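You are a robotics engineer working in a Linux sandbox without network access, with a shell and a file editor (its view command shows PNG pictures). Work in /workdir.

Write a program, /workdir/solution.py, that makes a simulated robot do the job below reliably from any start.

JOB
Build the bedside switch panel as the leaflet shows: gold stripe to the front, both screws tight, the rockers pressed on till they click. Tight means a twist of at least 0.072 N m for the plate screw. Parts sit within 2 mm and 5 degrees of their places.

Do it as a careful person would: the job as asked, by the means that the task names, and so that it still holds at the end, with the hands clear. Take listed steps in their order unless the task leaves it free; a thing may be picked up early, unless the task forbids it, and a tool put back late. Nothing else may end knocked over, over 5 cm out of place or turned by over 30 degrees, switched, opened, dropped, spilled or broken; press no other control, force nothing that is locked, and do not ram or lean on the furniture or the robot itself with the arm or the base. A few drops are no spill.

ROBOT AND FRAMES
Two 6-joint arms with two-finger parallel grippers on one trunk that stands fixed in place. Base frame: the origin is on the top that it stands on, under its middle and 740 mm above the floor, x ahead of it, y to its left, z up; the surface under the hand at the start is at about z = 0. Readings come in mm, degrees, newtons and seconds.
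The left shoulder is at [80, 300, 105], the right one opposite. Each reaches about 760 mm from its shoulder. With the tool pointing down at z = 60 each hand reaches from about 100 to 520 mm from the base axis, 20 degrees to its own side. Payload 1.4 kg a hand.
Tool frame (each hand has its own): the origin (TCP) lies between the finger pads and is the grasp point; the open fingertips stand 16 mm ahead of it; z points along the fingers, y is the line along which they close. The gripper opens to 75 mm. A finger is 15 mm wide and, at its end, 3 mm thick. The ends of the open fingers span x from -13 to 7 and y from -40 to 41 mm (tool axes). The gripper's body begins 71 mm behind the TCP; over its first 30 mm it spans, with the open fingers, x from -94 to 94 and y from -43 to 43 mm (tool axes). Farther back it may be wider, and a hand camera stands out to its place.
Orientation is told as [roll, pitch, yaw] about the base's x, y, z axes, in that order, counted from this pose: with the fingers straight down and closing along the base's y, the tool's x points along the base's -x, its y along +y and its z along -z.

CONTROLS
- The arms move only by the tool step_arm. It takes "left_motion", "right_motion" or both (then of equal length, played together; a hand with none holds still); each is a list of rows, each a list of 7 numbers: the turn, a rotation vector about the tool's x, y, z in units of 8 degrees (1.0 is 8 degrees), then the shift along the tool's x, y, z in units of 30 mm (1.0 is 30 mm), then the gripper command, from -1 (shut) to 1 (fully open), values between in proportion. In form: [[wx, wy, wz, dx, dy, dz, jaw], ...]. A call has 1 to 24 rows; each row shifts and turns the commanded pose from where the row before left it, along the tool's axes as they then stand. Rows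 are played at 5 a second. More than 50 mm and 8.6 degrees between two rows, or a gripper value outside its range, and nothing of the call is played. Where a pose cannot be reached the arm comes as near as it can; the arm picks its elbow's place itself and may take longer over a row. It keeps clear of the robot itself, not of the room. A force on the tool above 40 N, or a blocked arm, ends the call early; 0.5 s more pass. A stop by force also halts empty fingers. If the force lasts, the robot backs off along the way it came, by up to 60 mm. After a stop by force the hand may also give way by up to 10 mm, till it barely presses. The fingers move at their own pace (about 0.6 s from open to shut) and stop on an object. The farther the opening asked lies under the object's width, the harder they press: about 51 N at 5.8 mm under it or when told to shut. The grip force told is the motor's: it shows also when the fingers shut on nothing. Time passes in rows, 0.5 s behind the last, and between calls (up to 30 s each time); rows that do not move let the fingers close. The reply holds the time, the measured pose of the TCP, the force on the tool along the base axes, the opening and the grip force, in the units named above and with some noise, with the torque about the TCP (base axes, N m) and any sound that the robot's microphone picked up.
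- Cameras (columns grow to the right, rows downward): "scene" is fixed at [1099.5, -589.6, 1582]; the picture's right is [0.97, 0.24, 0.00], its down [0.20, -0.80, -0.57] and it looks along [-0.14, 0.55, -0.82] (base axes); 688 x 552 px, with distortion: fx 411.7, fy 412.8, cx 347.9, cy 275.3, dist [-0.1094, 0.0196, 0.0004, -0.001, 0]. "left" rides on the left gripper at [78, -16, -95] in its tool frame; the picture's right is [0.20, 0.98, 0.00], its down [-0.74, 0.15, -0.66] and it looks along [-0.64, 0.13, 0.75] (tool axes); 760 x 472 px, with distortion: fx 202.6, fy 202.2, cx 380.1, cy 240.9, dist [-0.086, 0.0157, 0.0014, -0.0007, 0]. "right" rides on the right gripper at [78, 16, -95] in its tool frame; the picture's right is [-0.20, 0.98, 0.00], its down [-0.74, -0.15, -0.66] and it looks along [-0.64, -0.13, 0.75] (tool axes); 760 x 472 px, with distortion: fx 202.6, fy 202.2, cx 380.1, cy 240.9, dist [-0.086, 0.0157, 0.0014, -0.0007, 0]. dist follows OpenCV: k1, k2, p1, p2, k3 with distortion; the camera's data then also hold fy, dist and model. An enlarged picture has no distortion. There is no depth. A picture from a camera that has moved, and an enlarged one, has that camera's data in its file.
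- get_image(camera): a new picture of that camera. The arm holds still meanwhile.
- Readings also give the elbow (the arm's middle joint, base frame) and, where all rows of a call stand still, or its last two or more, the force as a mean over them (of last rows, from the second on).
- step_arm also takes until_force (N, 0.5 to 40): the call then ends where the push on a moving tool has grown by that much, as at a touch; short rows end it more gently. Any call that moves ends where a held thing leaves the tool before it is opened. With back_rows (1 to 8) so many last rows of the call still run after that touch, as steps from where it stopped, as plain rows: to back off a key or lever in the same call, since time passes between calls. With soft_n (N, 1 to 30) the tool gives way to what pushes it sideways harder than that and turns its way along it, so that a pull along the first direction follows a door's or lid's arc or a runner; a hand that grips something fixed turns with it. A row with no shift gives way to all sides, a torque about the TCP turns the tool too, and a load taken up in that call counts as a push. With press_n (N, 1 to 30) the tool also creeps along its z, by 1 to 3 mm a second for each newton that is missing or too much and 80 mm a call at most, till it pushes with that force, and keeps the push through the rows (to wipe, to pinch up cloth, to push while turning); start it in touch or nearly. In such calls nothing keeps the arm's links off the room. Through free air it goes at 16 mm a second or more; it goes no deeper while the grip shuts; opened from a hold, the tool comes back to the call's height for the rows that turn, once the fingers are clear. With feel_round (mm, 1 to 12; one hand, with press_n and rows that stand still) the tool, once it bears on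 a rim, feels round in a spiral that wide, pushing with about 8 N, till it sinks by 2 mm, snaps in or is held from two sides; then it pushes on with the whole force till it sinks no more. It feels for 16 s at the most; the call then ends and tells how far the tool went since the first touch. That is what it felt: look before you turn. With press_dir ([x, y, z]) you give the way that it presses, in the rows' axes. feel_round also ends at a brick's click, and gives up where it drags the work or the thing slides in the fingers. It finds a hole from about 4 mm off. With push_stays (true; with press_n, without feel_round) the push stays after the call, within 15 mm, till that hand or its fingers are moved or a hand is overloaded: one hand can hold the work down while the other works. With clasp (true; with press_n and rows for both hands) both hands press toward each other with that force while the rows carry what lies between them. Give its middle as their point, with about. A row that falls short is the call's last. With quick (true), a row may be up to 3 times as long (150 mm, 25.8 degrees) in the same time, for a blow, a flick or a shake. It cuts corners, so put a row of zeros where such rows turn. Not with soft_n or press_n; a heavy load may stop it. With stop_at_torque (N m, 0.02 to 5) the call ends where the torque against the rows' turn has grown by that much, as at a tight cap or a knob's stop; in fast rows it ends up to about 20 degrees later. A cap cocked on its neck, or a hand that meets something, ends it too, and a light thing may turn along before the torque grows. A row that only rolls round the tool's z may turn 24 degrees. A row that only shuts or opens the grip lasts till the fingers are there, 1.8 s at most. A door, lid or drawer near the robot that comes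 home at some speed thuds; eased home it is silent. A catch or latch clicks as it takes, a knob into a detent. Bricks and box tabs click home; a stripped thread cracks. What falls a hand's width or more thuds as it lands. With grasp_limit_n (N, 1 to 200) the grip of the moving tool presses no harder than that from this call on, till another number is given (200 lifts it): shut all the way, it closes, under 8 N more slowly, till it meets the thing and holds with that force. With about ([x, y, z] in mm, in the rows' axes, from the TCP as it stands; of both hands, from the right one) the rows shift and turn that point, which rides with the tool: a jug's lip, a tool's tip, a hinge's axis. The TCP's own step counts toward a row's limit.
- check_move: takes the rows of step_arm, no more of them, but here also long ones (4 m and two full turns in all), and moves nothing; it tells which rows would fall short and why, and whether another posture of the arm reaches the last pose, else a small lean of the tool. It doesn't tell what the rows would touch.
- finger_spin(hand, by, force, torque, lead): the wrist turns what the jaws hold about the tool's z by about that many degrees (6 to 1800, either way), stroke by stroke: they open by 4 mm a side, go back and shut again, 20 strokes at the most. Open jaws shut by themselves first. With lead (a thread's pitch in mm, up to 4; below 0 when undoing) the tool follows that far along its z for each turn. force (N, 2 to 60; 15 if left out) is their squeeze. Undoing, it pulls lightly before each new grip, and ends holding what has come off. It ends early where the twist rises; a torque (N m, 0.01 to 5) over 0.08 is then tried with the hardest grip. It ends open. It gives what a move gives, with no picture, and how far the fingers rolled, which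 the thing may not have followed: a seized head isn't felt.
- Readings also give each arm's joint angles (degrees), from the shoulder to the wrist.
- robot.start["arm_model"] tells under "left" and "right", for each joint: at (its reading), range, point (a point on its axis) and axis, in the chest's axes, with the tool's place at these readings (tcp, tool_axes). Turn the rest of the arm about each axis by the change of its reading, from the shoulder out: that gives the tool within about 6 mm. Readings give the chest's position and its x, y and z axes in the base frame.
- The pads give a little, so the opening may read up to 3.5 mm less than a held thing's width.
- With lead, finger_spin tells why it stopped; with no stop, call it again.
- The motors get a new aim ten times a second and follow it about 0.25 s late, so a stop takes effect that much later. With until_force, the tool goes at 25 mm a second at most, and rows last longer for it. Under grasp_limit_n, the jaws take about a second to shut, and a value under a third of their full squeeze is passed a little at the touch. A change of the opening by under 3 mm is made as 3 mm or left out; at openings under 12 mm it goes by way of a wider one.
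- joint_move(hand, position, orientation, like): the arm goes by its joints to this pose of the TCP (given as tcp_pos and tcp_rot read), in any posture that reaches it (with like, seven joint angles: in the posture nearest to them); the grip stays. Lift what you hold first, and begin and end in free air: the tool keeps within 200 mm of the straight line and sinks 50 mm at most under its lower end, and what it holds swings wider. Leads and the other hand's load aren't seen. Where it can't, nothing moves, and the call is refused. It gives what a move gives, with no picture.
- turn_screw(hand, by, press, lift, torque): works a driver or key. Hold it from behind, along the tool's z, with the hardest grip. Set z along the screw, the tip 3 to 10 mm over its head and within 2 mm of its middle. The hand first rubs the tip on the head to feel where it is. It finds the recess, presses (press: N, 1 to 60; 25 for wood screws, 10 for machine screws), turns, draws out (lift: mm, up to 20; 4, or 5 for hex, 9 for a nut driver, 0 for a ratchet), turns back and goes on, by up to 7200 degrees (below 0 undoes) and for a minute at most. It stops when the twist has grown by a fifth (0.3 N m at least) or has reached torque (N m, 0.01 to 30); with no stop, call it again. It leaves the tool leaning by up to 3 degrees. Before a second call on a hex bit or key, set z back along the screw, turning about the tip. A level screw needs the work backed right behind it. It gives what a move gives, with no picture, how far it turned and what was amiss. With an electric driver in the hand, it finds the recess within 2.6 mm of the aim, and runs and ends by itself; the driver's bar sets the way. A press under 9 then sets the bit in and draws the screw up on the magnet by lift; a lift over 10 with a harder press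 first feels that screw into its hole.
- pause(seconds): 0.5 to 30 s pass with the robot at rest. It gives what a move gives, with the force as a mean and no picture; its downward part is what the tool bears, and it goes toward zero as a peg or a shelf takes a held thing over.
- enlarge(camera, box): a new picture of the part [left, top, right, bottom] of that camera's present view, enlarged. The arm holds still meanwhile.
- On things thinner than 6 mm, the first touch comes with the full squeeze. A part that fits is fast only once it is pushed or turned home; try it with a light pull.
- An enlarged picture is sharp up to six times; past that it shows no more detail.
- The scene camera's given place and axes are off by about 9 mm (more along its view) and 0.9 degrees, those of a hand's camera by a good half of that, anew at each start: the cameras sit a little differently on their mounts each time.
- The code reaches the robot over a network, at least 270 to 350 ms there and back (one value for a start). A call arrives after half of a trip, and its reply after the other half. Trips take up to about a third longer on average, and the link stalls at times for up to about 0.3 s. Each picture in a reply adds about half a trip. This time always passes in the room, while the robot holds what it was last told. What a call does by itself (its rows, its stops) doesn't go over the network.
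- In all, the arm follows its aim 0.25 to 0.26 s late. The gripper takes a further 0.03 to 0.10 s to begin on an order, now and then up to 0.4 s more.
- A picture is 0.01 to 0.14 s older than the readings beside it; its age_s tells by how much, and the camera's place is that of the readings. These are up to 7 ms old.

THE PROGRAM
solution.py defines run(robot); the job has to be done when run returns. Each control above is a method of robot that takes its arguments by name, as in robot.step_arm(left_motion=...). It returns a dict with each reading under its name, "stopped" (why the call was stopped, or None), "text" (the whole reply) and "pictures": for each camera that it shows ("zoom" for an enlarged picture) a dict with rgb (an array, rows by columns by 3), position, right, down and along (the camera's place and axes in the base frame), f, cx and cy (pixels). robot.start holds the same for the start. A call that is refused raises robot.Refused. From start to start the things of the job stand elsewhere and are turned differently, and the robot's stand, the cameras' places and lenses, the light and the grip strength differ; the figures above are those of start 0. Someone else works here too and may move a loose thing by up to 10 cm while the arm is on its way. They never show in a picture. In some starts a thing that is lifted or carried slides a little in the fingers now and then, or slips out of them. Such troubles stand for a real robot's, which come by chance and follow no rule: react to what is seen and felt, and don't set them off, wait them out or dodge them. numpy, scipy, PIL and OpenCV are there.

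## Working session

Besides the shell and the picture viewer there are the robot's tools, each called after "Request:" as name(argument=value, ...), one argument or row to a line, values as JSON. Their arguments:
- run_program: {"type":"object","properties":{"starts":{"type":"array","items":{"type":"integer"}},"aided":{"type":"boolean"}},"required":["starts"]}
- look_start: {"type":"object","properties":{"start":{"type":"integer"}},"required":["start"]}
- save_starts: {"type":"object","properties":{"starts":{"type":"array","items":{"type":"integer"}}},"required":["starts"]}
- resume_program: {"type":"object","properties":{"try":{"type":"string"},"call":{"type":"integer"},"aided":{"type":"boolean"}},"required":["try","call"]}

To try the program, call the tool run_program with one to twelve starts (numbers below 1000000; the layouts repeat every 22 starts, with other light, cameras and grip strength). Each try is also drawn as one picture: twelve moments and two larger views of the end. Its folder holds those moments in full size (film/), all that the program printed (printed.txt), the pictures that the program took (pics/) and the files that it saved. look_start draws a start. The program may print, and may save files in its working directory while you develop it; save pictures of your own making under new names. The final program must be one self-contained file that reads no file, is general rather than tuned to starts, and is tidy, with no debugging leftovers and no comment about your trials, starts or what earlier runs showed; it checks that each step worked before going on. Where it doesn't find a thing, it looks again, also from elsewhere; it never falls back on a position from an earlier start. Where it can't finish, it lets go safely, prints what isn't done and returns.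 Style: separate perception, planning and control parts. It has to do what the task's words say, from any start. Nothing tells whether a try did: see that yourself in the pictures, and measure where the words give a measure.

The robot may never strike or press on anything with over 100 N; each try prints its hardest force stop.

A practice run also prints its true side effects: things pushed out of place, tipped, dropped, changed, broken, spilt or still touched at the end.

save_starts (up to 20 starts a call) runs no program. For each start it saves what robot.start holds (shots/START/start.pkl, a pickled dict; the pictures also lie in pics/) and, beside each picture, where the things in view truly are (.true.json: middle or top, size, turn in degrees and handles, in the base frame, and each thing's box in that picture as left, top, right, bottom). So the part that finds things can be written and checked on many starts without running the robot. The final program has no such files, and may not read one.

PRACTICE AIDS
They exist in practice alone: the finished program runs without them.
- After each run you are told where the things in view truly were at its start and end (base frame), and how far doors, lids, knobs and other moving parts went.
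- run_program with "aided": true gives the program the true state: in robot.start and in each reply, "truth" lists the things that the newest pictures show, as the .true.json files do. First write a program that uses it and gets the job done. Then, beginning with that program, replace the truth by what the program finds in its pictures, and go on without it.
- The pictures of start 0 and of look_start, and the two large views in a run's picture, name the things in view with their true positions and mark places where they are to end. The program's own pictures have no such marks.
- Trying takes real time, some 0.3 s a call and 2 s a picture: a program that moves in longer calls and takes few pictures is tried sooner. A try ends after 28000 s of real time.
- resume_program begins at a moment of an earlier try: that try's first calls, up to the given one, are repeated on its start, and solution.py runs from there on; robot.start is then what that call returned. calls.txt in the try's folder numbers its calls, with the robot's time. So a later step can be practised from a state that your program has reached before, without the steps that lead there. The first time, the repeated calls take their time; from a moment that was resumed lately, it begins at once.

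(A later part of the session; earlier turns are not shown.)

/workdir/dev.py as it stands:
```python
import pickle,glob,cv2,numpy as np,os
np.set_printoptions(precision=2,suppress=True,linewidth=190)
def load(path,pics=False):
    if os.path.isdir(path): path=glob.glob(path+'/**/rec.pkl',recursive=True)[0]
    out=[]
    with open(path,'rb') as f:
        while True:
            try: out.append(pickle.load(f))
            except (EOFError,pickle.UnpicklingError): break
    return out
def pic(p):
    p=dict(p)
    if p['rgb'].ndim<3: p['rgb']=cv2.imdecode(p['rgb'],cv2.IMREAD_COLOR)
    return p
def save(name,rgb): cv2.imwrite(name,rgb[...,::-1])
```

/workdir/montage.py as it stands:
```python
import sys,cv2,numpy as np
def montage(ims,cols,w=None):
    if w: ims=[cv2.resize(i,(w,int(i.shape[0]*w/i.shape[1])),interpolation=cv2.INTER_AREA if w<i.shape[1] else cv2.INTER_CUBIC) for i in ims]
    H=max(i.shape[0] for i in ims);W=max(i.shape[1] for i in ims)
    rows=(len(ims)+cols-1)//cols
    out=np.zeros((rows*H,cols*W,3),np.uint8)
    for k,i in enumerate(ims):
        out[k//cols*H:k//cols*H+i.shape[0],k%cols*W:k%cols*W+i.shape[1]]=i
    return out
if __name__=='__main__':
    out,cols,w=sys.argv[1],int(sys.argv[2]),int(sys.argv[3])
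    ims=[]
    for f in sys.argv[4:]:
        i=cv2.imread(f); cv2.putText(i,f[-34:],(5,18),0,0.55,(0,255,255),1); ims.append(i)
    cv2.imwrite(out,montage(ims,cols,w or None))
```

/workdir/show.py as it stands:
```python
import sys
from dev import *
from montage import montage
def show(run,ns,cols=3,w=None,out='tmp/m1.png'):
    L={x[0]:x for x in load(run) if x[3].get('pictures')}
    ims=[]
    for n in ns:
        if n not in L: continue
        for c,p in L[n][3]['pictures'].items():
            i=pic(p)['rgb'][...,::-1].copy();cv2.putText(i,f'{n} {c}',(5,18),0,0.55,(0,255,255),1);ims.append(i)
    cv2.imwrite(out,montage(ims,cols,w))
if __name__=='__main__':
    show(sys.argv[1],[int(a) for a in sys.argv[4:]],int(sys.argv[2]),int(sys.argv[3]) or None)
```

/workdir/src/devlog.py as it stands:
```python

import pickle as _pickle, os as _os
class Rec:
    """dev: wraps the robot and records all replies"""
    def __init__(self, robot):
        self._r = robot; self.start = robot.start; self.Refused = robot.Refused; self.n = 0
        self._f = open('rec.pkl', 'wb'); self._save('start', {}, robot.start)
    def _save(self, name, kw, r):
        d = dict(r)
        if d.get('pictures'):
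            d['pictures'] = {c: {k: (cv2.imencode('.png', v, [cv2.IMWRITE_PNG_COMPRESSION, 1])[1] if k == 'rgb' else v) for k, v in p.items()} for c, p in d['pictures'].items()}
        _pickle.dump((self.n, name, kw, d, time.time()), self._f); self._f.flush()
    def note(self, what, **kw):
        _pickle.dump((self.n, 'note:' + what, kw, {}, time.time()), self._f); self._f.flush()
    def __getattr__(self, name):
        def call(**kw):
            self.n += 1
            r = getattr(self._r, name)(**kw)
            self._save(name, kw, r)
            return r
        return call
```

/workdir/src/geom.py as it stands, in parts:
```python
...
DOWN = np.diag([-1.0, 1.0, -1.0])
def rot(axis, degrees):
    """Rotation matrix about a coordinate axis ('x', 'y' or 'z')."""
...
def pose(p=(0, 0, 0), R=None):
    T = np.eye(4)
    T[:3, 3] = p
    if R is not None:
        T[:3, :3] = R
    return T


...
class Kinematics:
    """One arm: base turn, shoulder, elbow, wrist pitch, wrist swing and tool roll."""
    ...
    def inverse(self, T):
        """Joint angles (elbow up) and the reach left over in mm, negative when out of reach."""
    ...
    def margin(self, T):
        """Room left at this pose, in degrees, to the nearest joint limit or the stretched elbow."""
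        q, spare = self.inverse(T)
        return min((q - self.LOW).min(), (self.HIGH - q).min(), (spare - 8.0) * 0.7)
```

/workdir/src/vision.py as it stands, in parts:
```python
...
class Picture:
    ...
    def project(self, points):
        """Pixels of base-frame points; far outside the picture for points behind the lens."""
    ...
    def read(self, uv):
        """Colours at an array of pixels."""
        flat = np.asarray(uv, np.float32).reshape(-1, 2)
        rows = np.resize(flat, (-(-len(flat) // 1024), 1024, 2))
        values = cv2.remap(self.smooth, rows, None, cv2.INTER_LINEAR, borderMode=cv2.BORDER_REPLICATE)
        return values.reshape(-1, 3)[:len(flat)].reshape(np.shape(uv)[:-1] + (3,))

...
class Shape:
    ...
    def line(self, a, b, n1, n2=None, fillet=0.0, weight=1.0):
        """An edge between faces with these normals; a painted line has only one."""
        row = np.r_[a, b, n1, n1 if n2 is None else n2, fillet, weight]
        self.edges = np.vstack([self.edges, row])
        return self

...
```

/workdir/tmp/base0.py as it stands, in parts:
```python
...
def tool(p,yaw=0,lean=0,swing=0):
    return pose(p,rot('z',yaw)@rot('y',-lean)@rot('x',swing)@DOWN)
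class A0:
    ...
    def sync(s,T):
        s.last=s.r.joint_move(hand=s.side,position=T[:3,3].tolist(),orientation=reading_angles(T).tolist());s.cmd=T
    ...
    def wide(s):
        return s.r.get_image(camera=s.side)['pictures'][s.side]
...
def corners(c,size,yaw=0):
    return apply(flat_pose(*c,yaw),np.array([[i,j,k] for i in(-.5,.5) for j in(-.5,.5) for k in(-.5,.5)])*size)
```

```bash
cd /workdir && cat runs/007_start1/calls.txt | cut -c1-200 | head -30; cat runs/007_start1/printed.txt | head -20; ./py - <<'E'
from dev import *
L=load('runs/007_start1')
for x in L:
    r=x[3]
    if 'right_joint angles' in r: print(x[0],x[1],r['right_joint angles'],r['left_joint angles'],r.get('stopped'))
for st in '137':
  for x in load('runs/008_start'+st):
    r=x[3]
    if r.get('stopped'): print(st,x[0],r['right_joint angles'],r['left_joint angles'],r['stopped'])
E
ls runs/004_start3/pics runs/004_start7/pics; ./py montage.py tmp/m1.png 2 950 runs/008_start1/film/03*.png runs/008_start3/film/03*.png runs/008_start7/film/03*.png runs/007_start1/film/07*.png
```

```text
1 1.1 s joint_move
2 3.9 s step_arm
3 5.3 s step_arm
4 5.7 s get_image
5 8.1 s step_arm
6 10.6 s step_arm
7 10.9 s get_image
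8 13.8 s step_arm
9 14.1 s get_image
10 14.6 s enlarge
11 19.6 s step_arm
12 19.9 s get_image
13 20.5 s enlarge
14 23.3 s step_arm
15 25.5 s step_arm
16 27.1 s step_arm
above [454.0, 61.6, 93.7] [-1.4, 0.4, 51.4] [-5.4, 3.1, -2.6] [-0.09, -0.05, 0.01] 75.0 0.0 None
down [453.2, 61.6, 42.8] [0.3, 0.7, 51.6] [2.3, -1.5, 1.5] [-0.01, 0.04, -0.04] 75.0 0.1 None
shut [465.7, 53.5, 40.7] [-3.2, 0.0, 51.3] [3.8, -1.6, -0.4] [0.07, 0.35, -0.29] 3.9 58.9 None
lift [450.3, 66.5, 49.9] [2.7, -0.3, 53.3] [-4.6, 2.2, -11.3] [0.06, 0.3, 0.11] 3.9 59.2 None
moved [367.0, 27.7, 46.8] [1.5, -3.5, 74.2] [5.8, -0.6, -4.6] [-0.32, 0.17, 0.22] 3.9 59.2 None
set [365.0, 27.4, 40.6] [-0.9, -3.3, 74.7] [2.9, -0.6, 3.2] [0.21, -0.47, 0.42] 3.9 59.1 None
open [356.8, 16.9, 41.3] [-0.3, -0.9, 72.8] [1.9, -1.6, 0.7] [0.05, 0.0, 0.03] 56.6 0.1 None
up [356.6, 17.9, 86.9] [0.8, -1.3, 72.7] [-0.2, -0.8, -2.3] [0.01, -0.06, 0.02] 56.6 0.1 None
0 start [0.6, 25.6, 0.0, 73.8, 81.4, 89.2, 1.1] [0.6, 25.2, 0.0, 76.4, 78.9, 89.1, 1.0] None
1 joint_move [0.6, 25.6, 0.0, 73.8, 81.4, 89.2, 1.1] [0.6, 25.2, 0.0, 76.4, 78.9, 89.1, 1.0] None
2 step_arm [0.6, 25.6, 0.0, 73.8, 81.4, 89.2, 1.1] [22.6, 35.8, 0.0, 62.5, 80.8, 89.2, 73.5] None
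3 step_arm [0.6, 25.6, 0.0, 73.8, 81.4, 89.2, 1.1] [25.6, 47.8, 0.0, 44.2, 86.6, 89.3, 77.0] None
5 step_arm [0.6, 25.6, 0.0, 73.8, 81.4, 89.2, 1.1] [25.6, 48.2, 0.0, 55.1, 77.0, 89.4, 77.2] None
6 step_arm [0.6, 25.6, 0.0, 73.8, 81.4, 89.2, 1.1] [25.8, 48.2, 0.0, 55.6, 73.0, 89.3, 77.1] None
8 step_arm [0.6, 25.6, 0.0, 73.8, 81.4, 89.2, 1.1] [25.7, 49.3, 0.0, 51.5, 81.8, 90.8, 79.0] None
11 step_arm [0.6, 25.6, 0.0, 73.8, 81.4, 89.2, 1.1] [36.9, 30.9, 0.0, 82.5, 69.3, 92.7, 111.2] None
14 step_arm [0.6, 25.6, 0.0, 73.8, 81.3, 89.2, 1.1] [37.5, 28.7, 0.0, 87.3, 64.5, 93.4, 112.1] None
15 step_arm [0.6, 25.6, 0.0, 73.8, 81.3, 89.2, 1.1] [38.3, 28.7, 0.0, 87.5, 63.9, 90.9, 111.0] None
16 step_arm [0.6, 25.6, 0.0, 73.8, 81.3, 89.2, 1.1] [38.2, 28.2, 0.0, 77.8, 75.2, 90.9, 111.0] None
1 38 [25.1, 32.2, 0.0, 46.7, 79.2, 74.2, 26.8] [0.7, 25.2, 0.0, 76.3, 78.9, 89.1, 1.0] stopped in row 7 (right hand): the arm was blocked (upper arm on something outside); the commanded pose is now the measured one
3 88 [35.0, 41.8, 0.0, 51.0, 75.8, 81.8, -12.5] [0.6, 25.1, 0.0, 78.4, 77.0, 89.2, 1.0] stopped in row 7 (right hand): the arm was blocked; the commanded pose is now the measured one
7 56 [34.6, 30.5, 0.0, 51.4, 80.7, 87.6, -23.9] [0.6, 25.1, 0.0, 76.8, 78.7, 89.3, 1.0] stopped in row 9 (right hand): the arm was blocked (upper arm on something outside); the commanded pose is now the measured one
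7 128 [-4.7, 8.8, 0.0, 97.6, 72.3, 77.3, 12.1] [42.5, 25.0, 0.0, 66.1, 68.6, 101.5, -32.7] stopped in row 5 (left hand): the arm was blocked (upper arm on something outside); the commanded pose is now the measured one
runs/004_start3/pics:
000_left.json
000_left.png
000_right.json
000_right.png
000_scene.json
000_scene.png
002_zoom.json
002_zoom.png

runs/004_start7/pics:
000_left.json
000_left.png
000_right.json
000_right.png
000_scene.json
000_scene.png
002_zoom.json
002_zoom.png
```

View /workdir/tmp/m1.png

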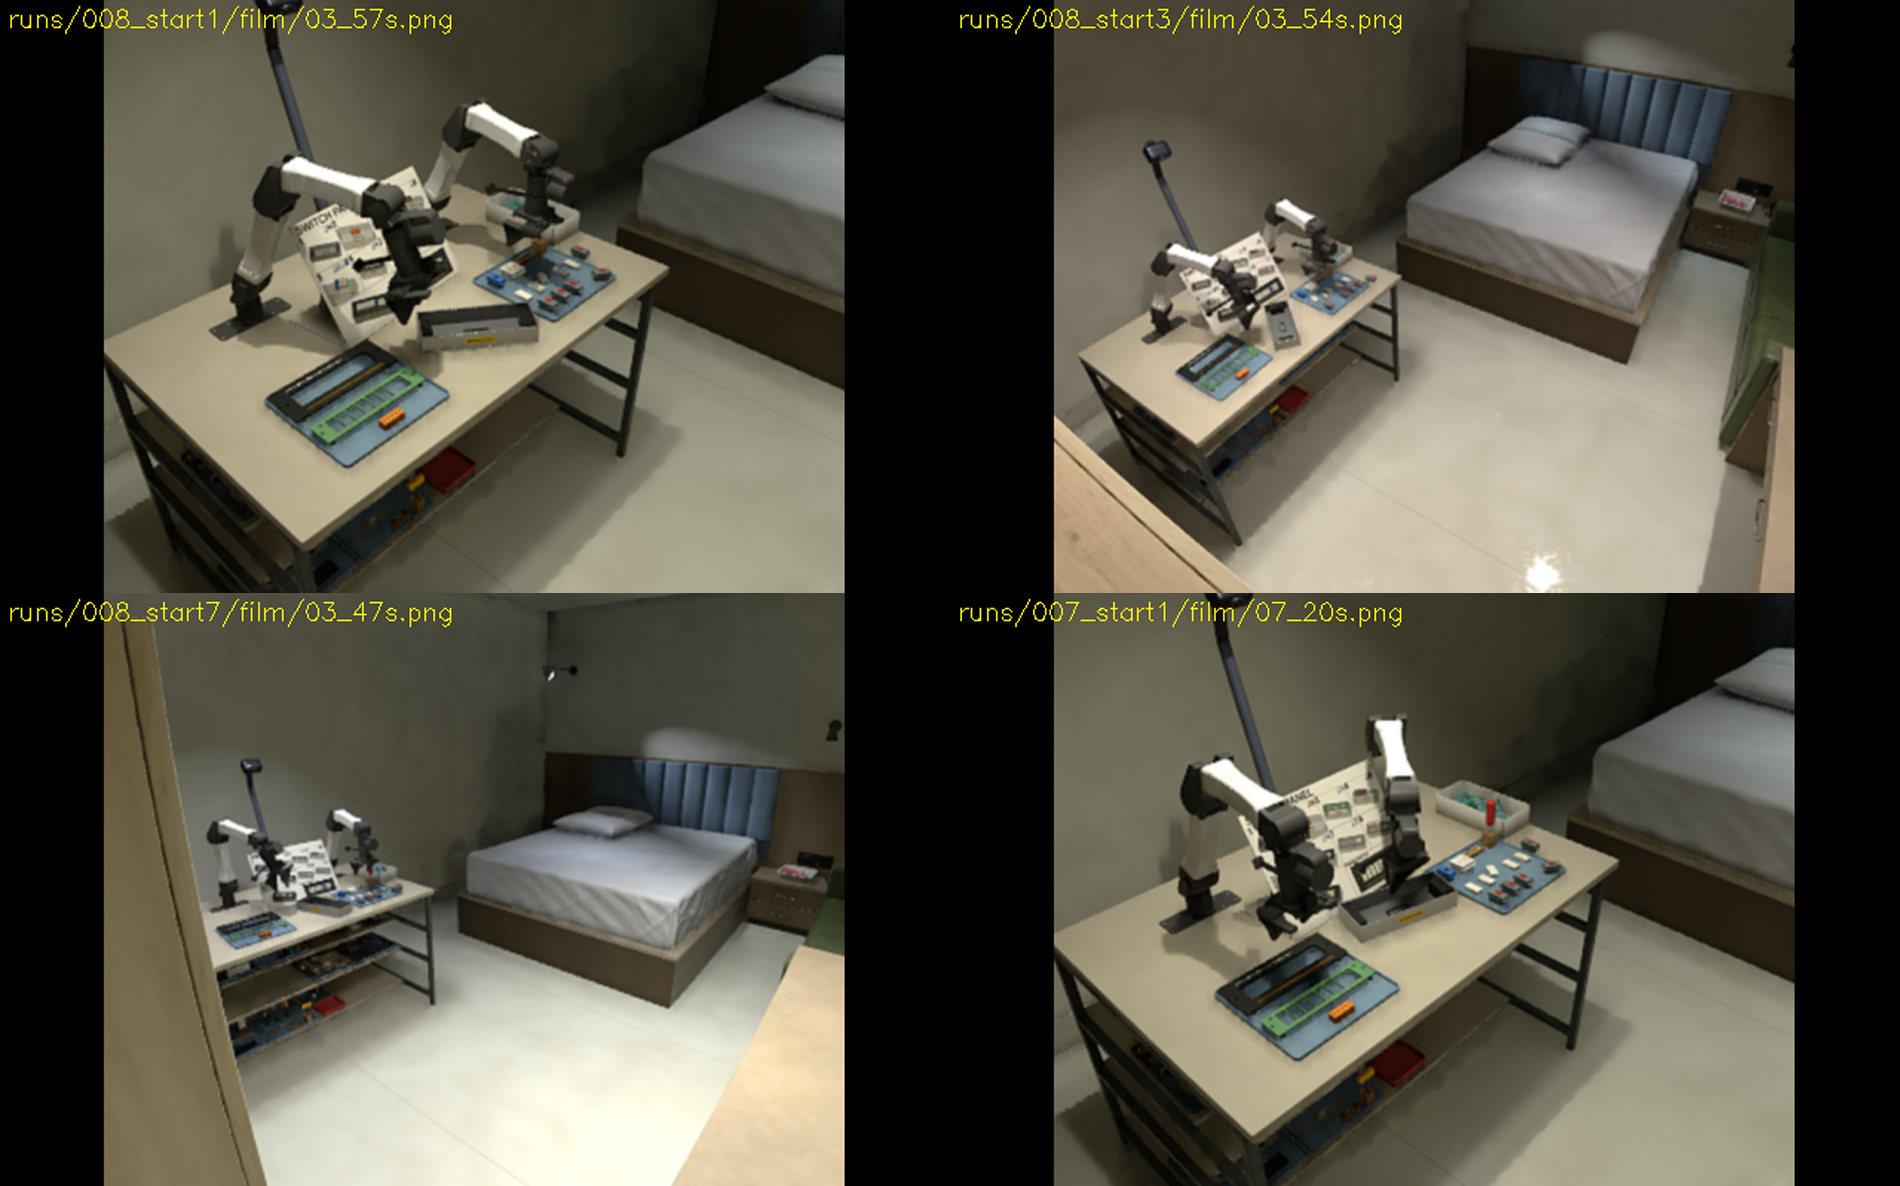

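```bash
cd /workdir && cat > tmp/e5.py <<'E'
def run(robot):
    robot=Rec(robot)
    for side,sg in (('right',-1),('left',1)):
        a=A0(robot,side);a.sync(a.cmd)
        p=a.cmd[:3,3]
        a.line(tool((p[0]+20,p[1],190),0,15))
        for T in (tool((430,sg*300,220),0,25),tool((430,sg*260,200),-sg*40,20),pose((470,sg*250,200),rot('y',-20)@rot('z',-sg*100)@DOWN),pose((480,sg*230,220),rot('y',-20)@rot('x',-sg*25)@rot('z',-sg*120)@DOWN),pose((490,sg*130,200),rot('z',-sg*20)@rot('y',-20)@rot('x',-sg*20)@rot('z',-sg*110)@DOWN)):
            if a.k.margin(T)<1: print(side,a.k.inverse(T));continue
            a.line(T);a.wide()
        a.line(tool((430,sg*300,220),0,25))
    robot.enlarge(camera='scene',box=box_of(robot.start['pictures']['scene']))
def box_of(p):
    uv=project(p,corners((230,0,140),[260,560,300]));h,w=p['rgb'].shape[:2]
    return [int(v) for v in (*np.clip(uv.min(0),0,[w,h]),*np.clip(uv.max(0),0,[w,h]))]
E
cat > mk.sh <<'E'
#!/bin/bash
cat "$@" > solution.py
E
chmod +x mk.sh; ./mk.sh src/geom.py src/vision.py src/devlog.py tmp/base0.py tmp/e5.py
./py - <<'E'
exec(open('solution.py').read())
for side,sg in (('right',-1),('left',1)):
  k=Kinematics(side)
  for T in (tool((280,sg*478,190),0,15),tool((420,sg*293,190),0,15),tool((430,sg*300,220),0,25),tool((430,sg*260,200),-sg*40,20),pose((470,sg*250,200),rot('y',-20)@rot('z',-sg*100)@DOWN),pose((480,sg*230,220),rot('y',-20)@rot('x',-sg*25)@rot('z',-sg*120)@DOWN),pose((490,sg*130,200),rot('z',-sg*20)@rot('y',-20)@rot('x',-sg*20)@rot('z',-sg*110)@DOWN)): print(k.inverse(T)[0].round(),round(k.margin(T)))
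E
```

```text
[-39.   1.  88.  80.  81. -38.] 8
[ 1. 18. 68. 79. 90.  1.] 9
[ 0. 12. 70. 73. 90. -0.] 15
[  5.  18.  66.  80.  79. -34.] 8
[ 15.  15.  74.  72.  95. -86.] 16
[   6.   12.   75.   71.   67. -114.] 4
[  19.   23.   63.   74.   70. -111.] 7
[-39.   1.  88.  80.  81. -38.] 8
[ 1. 18. 68. 79. 90.  1.] 9
[-0. 12. 70. 73. 90.  0.] 15
[  5.  18.  66.  80.  79. -34.] 8
[ 15.  15.  74.  72.  95. -86.] 16
[   6.   12.   75.   71.   67. -114.] 4
[  19.   23.   63.   74.   70. -111.] 7
```

Request:
run_program(
  starts=[0,1,2,3,4,5,6,7,8,9],
)

```text
start 0: the program ran to its end; ended at 45 s after 27 calls; force stops 0; side effects: none; picture: runs/009_start0/film.png
truly, at the start (base frame, mm): wall box middle [473.0, -3.0, 24.0], turned -49.0 degrees; grid frame middle [519.0, -310.0, 17.0], turned 91.0 degrees; switch module middle [563.0, 211.0, 19.0], turned 90.0 degrees; switch module middle [563.0, 263.0, 19.0], turned 90.0 degrees; cover plate middle [407.0, -312.0, 18.0], turned 91.0 degrees; switch module middle [478.0, 486.0, 15.0], turned -157.0 degrees; switch module middle [563.0, 367.0, 19.0], turned 90.0 degrees; switch module middle [563.0, 419.0, 19.0], turned 90.0 degrees; terminal block middle [584.0, -309.0, 14.0], turned 91.0 degrees; telephone jack module middle [400.0, 207.0, 17.0], turned 90.0 degrees; socket module middle [400.0, 270.0, 17.0], turned 90.0 degrees; switch rocker middle [487.0, 211.0, 10.0], turned 90.0 degrees; switch rocker middle [487.0, 419.0, 10.0], turned 90.0 degrees; switch rocker middle [487.0, 263.0, 10.0], turned 90.0 degrees; switch rocker middle [487.0, 315.0, 10.0], turned 90.0 degrees; switch rocker middle [487.0, 367.0, 10.0], turned 90.0 degrees
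truly, at the end (base frame, mm): wall box middle [473.0, -3.0, 24.0], turned -49.0 degrees; grid frame middle [519.0, -310.0, 17.0], turned 91.0 degrees; switch module middle [563.0, 211.0, 19.0], turned 90.0 degrees; switch module middle [563.0, 263.0, 19.0], turned 90.0 degrees; cover plate middle [407.0, -312.0, 18.0], turned 91.0 degrees; switch module middle [478.0, 486.0, 15.0], turned -157.0 degrees; switch module middle [563.0, 367.0, 19.0], turned 90.0 degrees; switch module middle [563.0, 419.0, 19.0], turned 90.0 degrees; terminal block middle [584.0, -309.0, 14.0], turned 91.0 degrees; telephone jack module middle [400.0, 207.0, 17.0], turned 90.0 degrees; socket module middle [400.0, 270.0, 17.0], turned 90.0 degrees; switch rocker middle [487.0, 211.0, 10.0], turned 90.0 degrees; switch rocker middle [487.0, 419.0, 10.0], turned 90.0 degrees; switch rocker middle [487.0, 263.0, 10.0], turned 90.0 degrees; switch rocker middle [487.0, 315.0, 10.0], turned 90.0 degrees; switch rocker middle [487.0, 367.0, 10.0], turned 90.0 degrees

start 1: the program ran to its end; ended at 46 s after 27 calls; force stops 0; side effects: none; picture: runs/009_start1/film.png
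truly, at the start (base frame, mm): wall box middle [504.0, 17.0, 24.0], turned 52.0 degrees; grid frame middle [515.0, -316.0, 17.0], turned 90.0 degrees; switch module middle [563.0, 211.0, 19.0], turned 90.0 degrees; switch module middle [563.0, 263.0, 19.0], turned 90.0 degrees; cover plate middle [403.0, -316.0, 18.0], turned 90.0 degrees; switch module middle [563.0, 315.0, 19.0], turned 90.0 degrees; switch module middle [581.0, 418.0, 19.0], turned -30.0 degrees; switch module middle [469.0, 481.0, 15.0], turned -89.0 degrees; terminal block middle [580.0, -316.0, 14.0], turned 90.0 degrees; telephone jack module middle [400.0, 207.0, 17.0], turned 90.0 degrees; socket module middle [400.0, 270.0, 17.0], turned 90.0 degrees; switch rocker middle [487.0, 211.0, 10.0], turned 90.0 degrees; switch rocker middle [487.0, 419.0, 10.0], turned 90.0 degrees; switch rocker middle [487.0, 263.0, 10.0], turned 90.0 degrees; switch rocker middle [471.0, 308.0, 10.0], turned 59.0 degrees; switch rocker middle [487.0, 367.0, 10.0], turned 90.0 degrees
truly, at the end (base frame, mm): wall box middle [504.0, 17.0, 24.0], turned 52.0 degrees; grid frame middle [515.0, -316.0, 17.0], turned 90.0 degrees; switch module middle [563.0, 211.0, 19.0], turned 90.0 degrees; switch module middle [563.0, 263.0, 19.0], turned 90.0 degrees; cover plate middle [403.0, -316.0, 18.0], turned 90.0 degrees; switch module middle [563.0, 315.0, 19.0], turned 90.0 degrees; switch module middle [581.0, 418.0, 19.0], turned -30.0 degrees; switch module middle [469.0, 481.0, 15.0], turned -89.0 degrees; terminal block middle [580.0, -316.0, 14.0], turned 90.0 degrees; telephone jack module middle [400.0, 207.0, 17.0], turned 90.0 degrees; socket module middle [400.0, 270.0, 17.0], turned 90.0 degrees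; switch rocker middle [487.0, 211.0, 10.0], turned 90.0 degrees; switch rocker middle [487.0, 419.0, 10.0], turned 90.0 degrees; switch rocker middle [487.0, 263.0, 10.0], turned 90.0 degrees; switch rocker middle [471.0, 308.0, 10.0], turned 59.0 degrees; switch rocker middle [487.0, 367.0, 10.0], turned 90.0 degrees

start 2: the program ran to its end; ended at 47 s after 27 calls; force stops 0; side effects: none; picture: runs/009_start2/film.png
truly, at the start (base frame, mm): wall box middle [475.0, 24.0, 24.0], turned 21.0 degrees; grid frame middle [512.0, -336.0, 17.0], turned 88.0 degrees; switch module middle [562.0, 213.0, 19.0], turned 90.0 degrees; switch module middle [562.0, 265.0, 19.0], turned 90.0 degrees; cover plate middle [400.0, -332.0, 18.0], turned 88.0 degrees; switch module middle [561.0, 318.0, 19.0], turned 91.0 degrees; switch module middle [561.0, 369.0, 19.0], turned 90.0 degrees; switch module middle [561.0, 421.0, 19.0], turned 91.0 degrees; terminal block middle [577.0, -338.0, 14.0], turned 88.0 degrees; telephone jack module middle [399.0, 208.0, 17.0], turned 91.0 degrees; socket module middle [399.0, 271.0, 17.0], turned 91.0 degrees; switch rocker middle [486.0, 213.0, 10.0], turned 91.0 degrees; switch rocker middle [485.0, 420.0, 10.0], turned 90.0 degrees; switch rocker middle [485.0, 264.0, 10.0], turned 90.0 degrees; switch rocker middle [485.0, 317.0, 10.0], turned 90.0 degrees; switch rocker middle [485.0, 368.0, 10.0], turned 90.0 degrees
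truly, at the end (base frame, mm): wall box middle [475.0, 24.0, 24.0], turned 21.0 degrees; grid frame middle [512.0, -336.0, 17.0], turned 88.0 degrees; switch module middle [562.0, 213.0, 19.0], turned 90.0 degrees; switch module middle [562.0, 265.0, 19.0], turned 90.0 degrees; cover plate middle [400.0, -332.0, 18.0], turned 88.0 degrees; switch module middle [561.0, 318.0, 19.0], turned 91.0 degrees; switch module middle [561.0, 369.0, 19.0], turned 90.0 degrees; switch module middle [561.0, 421.0, 19.0], turned 91.0 degrees; terminal block middle [577.0, -338.0, 14.0], turned 88.0 degrees; telephone jack module middle [399.0, 208.0, 17.0], turned 91.0 degrees; socket module middle [399.0, 271.0, 17.0], turned 91.0 degrees; switch rocker middle [486.0, 213.0, 10.0], turned 91.0 degrees; switch rocker middle [485.0, 420.0, 10.0], turned 90.0 degrees; switch rocker middle [485.0, 264.0, 10.0], turned 90.0 degrees; switch rocker middle [485.0, 317.0, 10.0], turned 90.0 degrees; switch rocker middle [485.0, 368.0, 10.0], turned 90.0 degrees

start 3: the program ran to its end; ended at 47 s after 27 calls; force stops 0; side effects: none; picture: runs/009_start3/film.png
truly, at the start (base frame, mm): wall box middle [487.0, -8.0, 24.0], turned 146.0 degrees; grid frame middle [504.0, -301.0, 17.0], turned 92.0 degrees; switch module middle [563.0, 211.0, 19.0], turned 90.0 degrees; switch module middle [585.0, 489.0, 15.0], turned -64.0 degrees; cover plate middle [392.0, -304.0, 18.0], turned 92.0 degrees; switch module middle [563.0, 315.0, 19.0], turned 90.0 degrees; switch module middle [563.0, 367.0, 19.0], turned 90.0 degrees; switch module middle [563.0, 419.0, 19.0], turned 90.0 degrees; terminal block middle [569.0, -299.0, 14.0], turned 92.0 degrees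; telephone jack module middle [400.0, 207.0, 17.0], turned 90.0 degrees; socket module middle [400.0, 270.0, 17.0], turned 90.0 degrees; switch rocker middle [467.0, 221.0, 10.0], turned 72.0 degrees; switch rocker middle [487.0, 419.0, 10.0], turned 90.0 degrees; switch rocker middle [487.0, 263.0, 10.0], turned 90.0 degrees; switch rocker middle [473.0, 306.0, 10.0], turned -84.0 degrees; switch rocker middle [487.0, 367.0, 10.0], turned 90.0 degrees
truly, at the end (base frame, mm): wall box middle [487.0, -8.0, 24.0], turned 146.0 degrees; grid frame middle [504.0, -301.0, 17.0], turned 92.0 degrees; switch module middle [563.0, 211.0, 19.0], turned 90.0 degrees; switch module middle [585.0, 489.0, 15.0], turned -64.0 degrees; cover plate middle [392.0, -304.0, 18.0], turned 92.0 degrees; switch module middle [563.0, 315.0, 19.0], turned 90.0 degrees; switch module middle [563.0, 367.0, 19.0], turned 90.0 degrees; switch module middle [563.0, 419.0, 19.0], turned 90.0 degrees; terminal block middle [569.0, -299.0, 14.0], turned 92.0 degrees; telephone jack module middle [400.0, 207.0, 17.0], turned 90.0 degrees; socket module middle [400.0, 270.0, 17.0], turned 90.0 degrees; switch rocker middle [467.0, 221.0, 10.0], turned 72.0 degrees; switch rocker middle [487.0, 419.0, 10.0], turned 90.0 degrees; switch rocker middle [487.0, 263.0, 10.0], turned 90.0 degrees; switch rocker middle [473.0, 306.0, 10.0], turned -84.0 degrees; switch rocker middle [487.0, 367.0, 10.0], turned 90.0 degrees

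start 4: the program ran to its end; ended at 44 s after 27 calls; force stops 0; side effects: none; picture: runs/009_start4/film.png
truly, at the start (base frame, mm): wall box middle [520.0, -21.0, 24.0], turned 46.0 degrees; grid frame middle [508.0, -320.0, 17.0], turned 94.0 degrees; switch module middle [563.0, 211.0, 19.0], turned 90.0 degrees; switch module middle [563.0, 263.0, 19.0], turned 90.0 degrees; cover plate middle [397.0, -327.0, 18.0], turned 94.0 degrees; switch module middle [563.0, 315.0, 19.0], turned 90.0 degrees; switch module middle [563.0, 367.0, 19.0], turned 90.0 degrees; switch module middle [564.0, 485.0, 15.0], turned -142.0 degrees; terminal block middle [573.0, -316.0, 14.0], turned 94.0 degrees; telephone jack module middle [400.0, 207.0, 17.0], turned 90.0 degrees; socket module middle [400.0, 270.0, 17.0], turned 90.0 degrees; switch rocker middle [487.0, 211.0, 10.0], turned 90.0 degrees; switch rocker middle [487.0, 419.0, 10.0], turned 90.0 degrees; switch rocker middle [487.0, 263.0, 10.0], turned 90.0 degrees; switch rocker middle [487.0, 315.0, 10.0], turned 90.0 degrees; switch rocker middle [487.0, 367.0, 10.0], turned 90.0 degrees
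truly, at the end (base frame, mm): wall box middle [520.0, -21.0, 24.0], turned 46.0 degrees; grid frame middle [508.0, -320.0, 17.0], turned 94.0 degrees; switch module middle [563.0, 211.0, 19.0], turned 90.0 degrees; switch module middle [563.0, 263.0, 19.0], turned 90.0 degrees; cover plate middle [397.0, -327.0, 18.0], turned 94.0 degrees; switch module middle [563.0, 315.0, 19.0], turned 90.0 degrees; switch module middle [563.0, 367.0, 19.0], turned 90.0 degrees; switch module middle [564.0, 485.0, 15.0], turned -142.0 degrees; terminal block middle [573.0, -316.0, 14.0], turned 94.0 degrees; telephone jack module middle [400.0, 207.0, 17.0], turned 90.0 degrees; socket module middle [400.0, 270.0, 17.0], turned 90.0 degrees; switch rocker middle [487.0, 211.0, 10.0], turned 90.0 degrees; switch rocker middle [487.0, 263.0, 10.0], turned 90.0 degrees; cross screwdriver middle [374.0, 420.0, 72.0], turned 90.0 degrees; module tray middle [475.0, 315.0, 22.0], turned 90.0 degrees; plate tray middle [469.0, -322.0, 7.0], turned 94.0 degrees

start 5: the program ran to its end; ended at 44 s after 27 calls; force stops 0; side effects: none; picture: runs/009_start5/film.png
truly, at the start (base frame, mm): wall box middle [498.0, 24.0, 24.0], turned -7.0 degrees; grid frame middle [517.0, -328.0, 17.0], turned 90.0 degrees; switch module middle [563.0, 211.0, 19.0], turned 90.0 degrees; switch module middle [480.0, 484.0, 15.0], turned 176.0 degrees; cover plate middle [405.0, -328.0, 18.0], turned 90.0 degrees; switch module middle [538.0, 488.0, 15.0], turned 52.0 degrees; switch module middle [578.0, 306.0, 19.0], turned -137.0 degrees; switch module middle [563.0, 419.0, 19.0], turned 90.0 degrees; terminal block middle [582.0, -328.0, 14.0], turned 90.0 degrees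; telephone jack module middle [400.0, 207.0, 17.0], turned 90.0 degrees; socket module middle [400.0, 270.0, 17.0], turned 90.0 degrees; switch rocker middle [487.0, 211.0, 10.0], turned 90.0 degrees; switch rocker middle [487.0, 419.0, 10.0], turned 90.0 degrees; switch rocker middle [487.0, 263.0, 10.0], turned 90.0 degrees; switch rocker middle [487.0, 315.0, 10.0], turned 90.0 degrees; switch rocker middle [487.0, 367.0, 10.0], turned 90.0 degrees
truly, at the end (base frame, mm): wall box middle [498.0, 24.0, 24.0], turned -7.0 degrees; grid frame middle [517.0, -328.0, 17.0], turned 90.0 degrees; switch module middle [563.0, 211.0, 19.0], turned 90.0 degrees; switch module middle [480.0, 484.0, 15.0], turned 176.0 degrees; cover plate middle [405.0, -328.0, 18.0], turned 90.0 degrees; switch module middle [538.0, 488.0, 15.0], turned 52.0 degrees; switch module middle [578.0, 306.0, 19.0], turned -137.0 degrees; switch module middle [563.0, 419.0, 19.0], turned 90.0 degrees; terminal block middle [582.0, -328.0, 14.0], turned 90.0 degrees; telephone jack module middle [400.0, 207.0, 17.0], turned 90.0 degrees; socket module middle [400.0, 270.0, 17.0], turned 90.0 degrees; switch rocker middle [487.0, 211.0, 10.0], turned 90.0 degrees; switch rocker middle [487.0, 419.0, 10.0], turned 90.0 degrees; switch rocker middle [487.0, 263.0, 10.0], turned 90.0 degrees; switch rocker middle [487.0, 315.0, 10.0], turned 90.0 degrees; switch rocker middle [487.0, 367.0, 10.0], turned 90.0 degrees

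start 6: the program ran to its end; ended at 47 s after 27 calls; force stops 0; side effects: none; picture: runs/009_start6/film.png
truly, at the start (base frame, mm): wall box middle [477.0, -7.0, 24.0], turned -161.0 degrees; grid frame middle [508.0, -304.0, 17.0], turned 89.0 degrees; switch module middle [563.0, 211.0, 19.0], turned 90.0 degrees; switch module middle [563.0, 263.0, 19.0], turned 90.0 degrees; cover plate middle [396.0, -303.0, 18.0], turned 89.0 degrees; switch module middle [563.0, 315.0, 19.0], turned 90.0 degrees; switch module middle [563.0, 367.0, 19.0], turned 90.0 degrees; switch module middle [532.0, 478.0, 15.0], turned 100.0 degrees; terminal block middle [573.0, -305.0, 14.0], turned 89.0 degrees; telephone jack module middle [400.0, 207.0, 17.0], turned 90.0 degrees; socket module middle [400.0, 270.0, 17.0], turned 90.0 degrees; switch rocker middle [487.0, 211.0, 10.0], turned 90.0 degrees; switch rocker middle [487.0, 419.0, 10.0], turned 90.0 degrees; switch rocker middle [487.0, 263.0, 10.0], turned 90.0 degrees; switch rocker middle [487.0, 315.0, 10.0], turned 90.0 degrees; switch rocker middle [487.0, 367.0, 10.0], turned 90.0 degrees
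truly, at the end (base frame, mm): wall box middle [477.0, -7.0, 24.0], turned -161.0 degrees; grid frame middle [508.0, -304.0, 17.0], turned 89.0 degrees; switch module middle [563.0, 211.0, 19.0], turned 90.0 degrees; switch module middle [563.0, 263.0, 19.0], turned 90.0 degrees; cover plate middle [396.0, -303.0, 18.0], turned 89.0 degrees; switch module middle [563.0, 315.0, 19.0], turned 90.0 degrees; switch module middle [563.0, 367.0, 19.0], turned 90.0 degrees; switch module middle [532.0, 478.0, 15.0], turned 100.0 degrees; terminal block middle [573.0, -305.0, 14.0], turned 89.0 degrees; telephone jack module middle [400.0, 207.0, 17.0], turned 90.0 degrees; socket module middle [400.0, 270.0, 17.0], turned 90.0 degrees; switch rocker middle [487.0, 211.0, 10.0], turned 90.0 degrees; switch rocker middle [487.0, 419.0, 10.0], turned 90.0 degrees; switch rocker middle [487.0, 263.0, 10.0], turned 90.0 degrees; switch rocker middle [487.0, 315.0, 10.0], turned 90.0 degrees; switch rocker middle [487.0, 367.0, 10.0], turned 90.0 degrees

start 7: the program ran to its end; ended at 44 s after 27 calls; force stops 0; side effects: none; picture: runs/009_start7/film.png
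truly, at the start (base frame, mm): wall box middle [500.0, -11.0, 24.0], turned 16.0 degrees; grid frame middle [510.0, -354.0, 17.0], turned 87.0 degrees; switch module middle [563.0, 161.0, 19.0], turned 90.0 degrees; switch module middle [563.0, 213.0, 19.0], turned 90.0 degrees; cover plate middle [398.0, -347.0, 18.0], turned 87.0 degrees; switch module middle [563.0, 265.0, 19.0], turned 90.0 degrees; switch module middle [569.0, 379.0, 19.0], turned 86.0 degrees; switch module middle [539.0, 434.0, 15.0], turned 67.0 degrees; terminal block middle [574.0, -358.0, 14.0], turned 87.0 degrees; telephone jack module middle [400.0, 157.0, 17.0], turned 90.0 degrees; socket module middle [400.0, 220.0, 17.0], turned 90.0 degrees; switch rocker middle [487.0, 161.0, 10.0], turned 90.0 degrees; switch rocker middle [487.0, 369.0, 10.0], turned 90.0 degrees; switch rocker middle [487.0, 213.0, 10.0], turned 90.0 degrees; switch rocker middle [487.0, 265.0, 10.0], turned 90.0 degrees; switch rocker middle [477.0, 316.0, 10.0], turned 48.0 degrees
truly, at the end (base frame, mm): wall box middle [500.0, -11.0, 24.0], turned 16.0 degrees; grid frame middle [510.0, -354.0, 17.0], turned 87.0 degrees; switch module middle [563.0, 161.0, 19.0], turned 90.0 degrees; switch module middle [563.0, 213.0, 19.0], turned 90.0 degrees; cover plate middle [398.0, -347.0, 18.0], turned 87.0 degrees; switch module middle [563.0, 265.0, 19.0], turned 90.0 degrees; switch module middle [569.0, 379.0, 19.0], turned 86.0 degrees; switch module middle [539.0, 434.0, 15.0], turned 67.0 degrees; terminal block middle [574.0, -358.0, 14.0], turned 87.0 degrees; telephone jack module middle [400.0, 157.0, 17.0], turned 90.0 degrees; socket module middle [400.0, 220.0, 17.0], turned 90.0 degrees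; switch rocker middle [487.0, 161.0, 10.0], turned 90.0 degrees; switch rocker middle [487.0, 213.0, 10.0], turned 90.0 degrees; switch rocker middle [487.0, 265.0, 10.0], turned 90.0 degrees; plate screw middle [375.0, 278.0, 17.0], turned 90.0 degrees; cross screwdriver middle [374.0, 370.0, 72.0], turned 90.0 degrees

start 8: the program ran to its end; ended at 47 s after 27 calls; force stops 0; side effects: none; picture: runs/009_start8/film.png
truly, at the start (base frame, mm): wall box middle [498.0, -27.0, 24.0], turned -7.0 degrees; grid frame middle [508.0, -298.0, 17.0], turned 95.0 degrees; switch module middle [563.0, 211.0, 19.0], turned 90.0 degrees; switch module middle [563.0, 263.0, 19.0], turned 90.0 degrees; cover plate middle [396.0, -307.0, 18.0], turned 95.0 degrees; switch module middle [563.0, 315.0, 19.0], turned 90.0 degrees; switch module middle [528.0, 482.0, 15.0], turned -87.0 degrees; switch module middle [581.0, 380.0, 19.0], turned 91.0 degrees; terminal block middle [572.0, -292.0, 14.0], turned 95.0 degrees; telephone jack module middle [400.0, 207.0, 17.0], turned 90.0 degrees; socket module middle [400.0, 270.0, 17.0], turned 90.0 degrees; switch rocker middle [487.0, 211.0, 10.0], turned 90.0 degrees; switch rocker middle [487.0, 419.0, 10.0], turned 90.0 degrees; switch rocker middle [487.0, 263.0, 10.0], turned 90.0 degrees; switch rocker middle [487.0, 315.0, 10.0], turned 90.0 degrees; switch rocker middle [487.0, 367.0, 10.0], turned 90.0 degrees
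truly, at the end (base frame, mm): wall box middle [498.0, -27.0, 24.0], turned -7.0 degrees; grid frame middle [508.0, -298.0, 17.0], turned 95.0 degrees; switch module middle [563.0, 211.0, 19.0], turned 90.0 degrees; switch module middle [563.0, 263.0, 19.0], turned 90.0 degrees; cover plate middle [396.0, -307.0, 18.0], turned 95.0 degrees; switch module middle [563.0, 315.0, 19.0], turned 90.0 degrees; switch module middle [528.0, 482.0, 15.0], turned -87.0 degrees; switch module middle [581.0, 380.0, 19.0], turned 91.0 degrees; terminal block middle [572.0, -292.0, 14.0], turned 95.0 degrees; telephone jack module middle [400.0, 207.0, 17.0], turned 90.0 degrees; socket module middle [400.0, 270.0, 17.0], turned 90.0 degrees; switch rocker middle [487.0, 211.0, 10.0], turned 90.0 degrees; switch rocker middle [487.0, 263.0, 10.0], turned 90.0 degrees; switch rocker middle [487.0, 315.0, 10.0], turned 90.0 degrees; cross screwdriver middle [374.0, 420.0, 72.0], turned 90.0 degrees; plate tray middle [468.0, -301.0, 7.0], turned 95.0 degrees

start 9: the program ran to its end; ended at 46 s after 27 calls; force stops 0; side effects: none; picture: runs/009_start9/film.png
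truly, at the start (base frame, mm): wall box middle [472.0, 78.0, 24.0], turned -168.0 degrees; grid frame middle [521.0, -296.0, 17.0], turned 94.0 degrees; switch module middle [563.0, 211.0, 19.0], turned 90.0 degrees; switch module middle [583.0, 269.0, 19.0], turned -103.0 degrees; cover plate middle [409.0, -305.0, 18.0], turned 94.0 degrees; switch module middle [563.0, 315.0, 19.0], turned 90.0 degrees; switch module middle [563.0, 367.0, 19.0], turned 90.0 degrees; switch module middle [533.0, 487.0, 15.0], turned -66.0 degrees; terminal block middle [586.0, -291.0, 14.0], turned 94.0 degrees; telephone jack module middle [400.0, 207.0, 17.0], turned 90.0 degrees; socket module middle [400.0, 270.0, 17.0], turned 90.0 degrees; switch rocker middle [487.0, 211.0, 10.0], turned 90.0 degrees; switch rocker middle [487.0, 419.0, 10.0], turned 90.0 degrees; switch rocker middle [487.0, 263.0, 10.0], turned 90.0 degrees; switch rocker middle [487.0, 315.0, 10.0], turned 90.0 degrees; switch rocker middle [487.0, 367.0, 10.0], turned 90.0 degrees
truly, at the end (base frame, mm): wall box middle [472.0, 78.0, 24.0], turned -168.0 degrees; grid frame middle [521.0, -296.0, 17.0], turned 94.0 degrees; switch module middle [563.0, 211.0, 19.0], turned 90.0 degrees; switch module middle [583.0, 269.0, 19.0], turned -103.0 degrees; cover plate middle [409.0, -305.0, 18.0], turned 94.0 degrees; switch module middle [563.0, 315.0, 19.0], turned 90.0 degrees; switch module middle [563.0, 367.0, 19.0], turned 90.0 degrees; switch module middle [533.0, 487.0, 15.0], turned -66.0 degrees; terminal block middle [586.0, -291.0, 14.0], turned 94.0 degrees; telephone jack module middle [400.0, 207.0, 17.0], turned 90.0 degrees; socket module middle [400.0, 270.0, 17.0], turned 90.0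 degrees; switch rocker middle [487.0, 211.0, 10.0], turned 90.0 degrees; switch rocker middle [487.0, 419.0, 10.0], turned 90.0 degrees; switch rocker middle [487.0, 263.0, 10.0], turned 90.0 degrees; switch rocker middle [487.0, 315.0, 10.0], turned 90.0 degrees; switch rocker middle [487.0, 367.0, 10.0], turned 90.0 degrees
```

```bash
cd /workdir && ./py - <<'E'
from dev import *
print([(x[0],x[1]) for x in load('runs/009_start1') if x[3].get('pictures')])
E
./py show.py runs/009_start1 3 640 4 6 8 10 12 17 19 21 23 25 27
```

```text
[(0, 'start'), (4, 'get_image'), (6, 'get_image'), (8, 'get_image'), (10, 'get_image'), (12, 'get_image'), (17, 'get_image'), (19, 'get_image'), (21, 'get_image'), (23, 'get_image'), (25, 'get_image'), (27, 'enlarge')]
```

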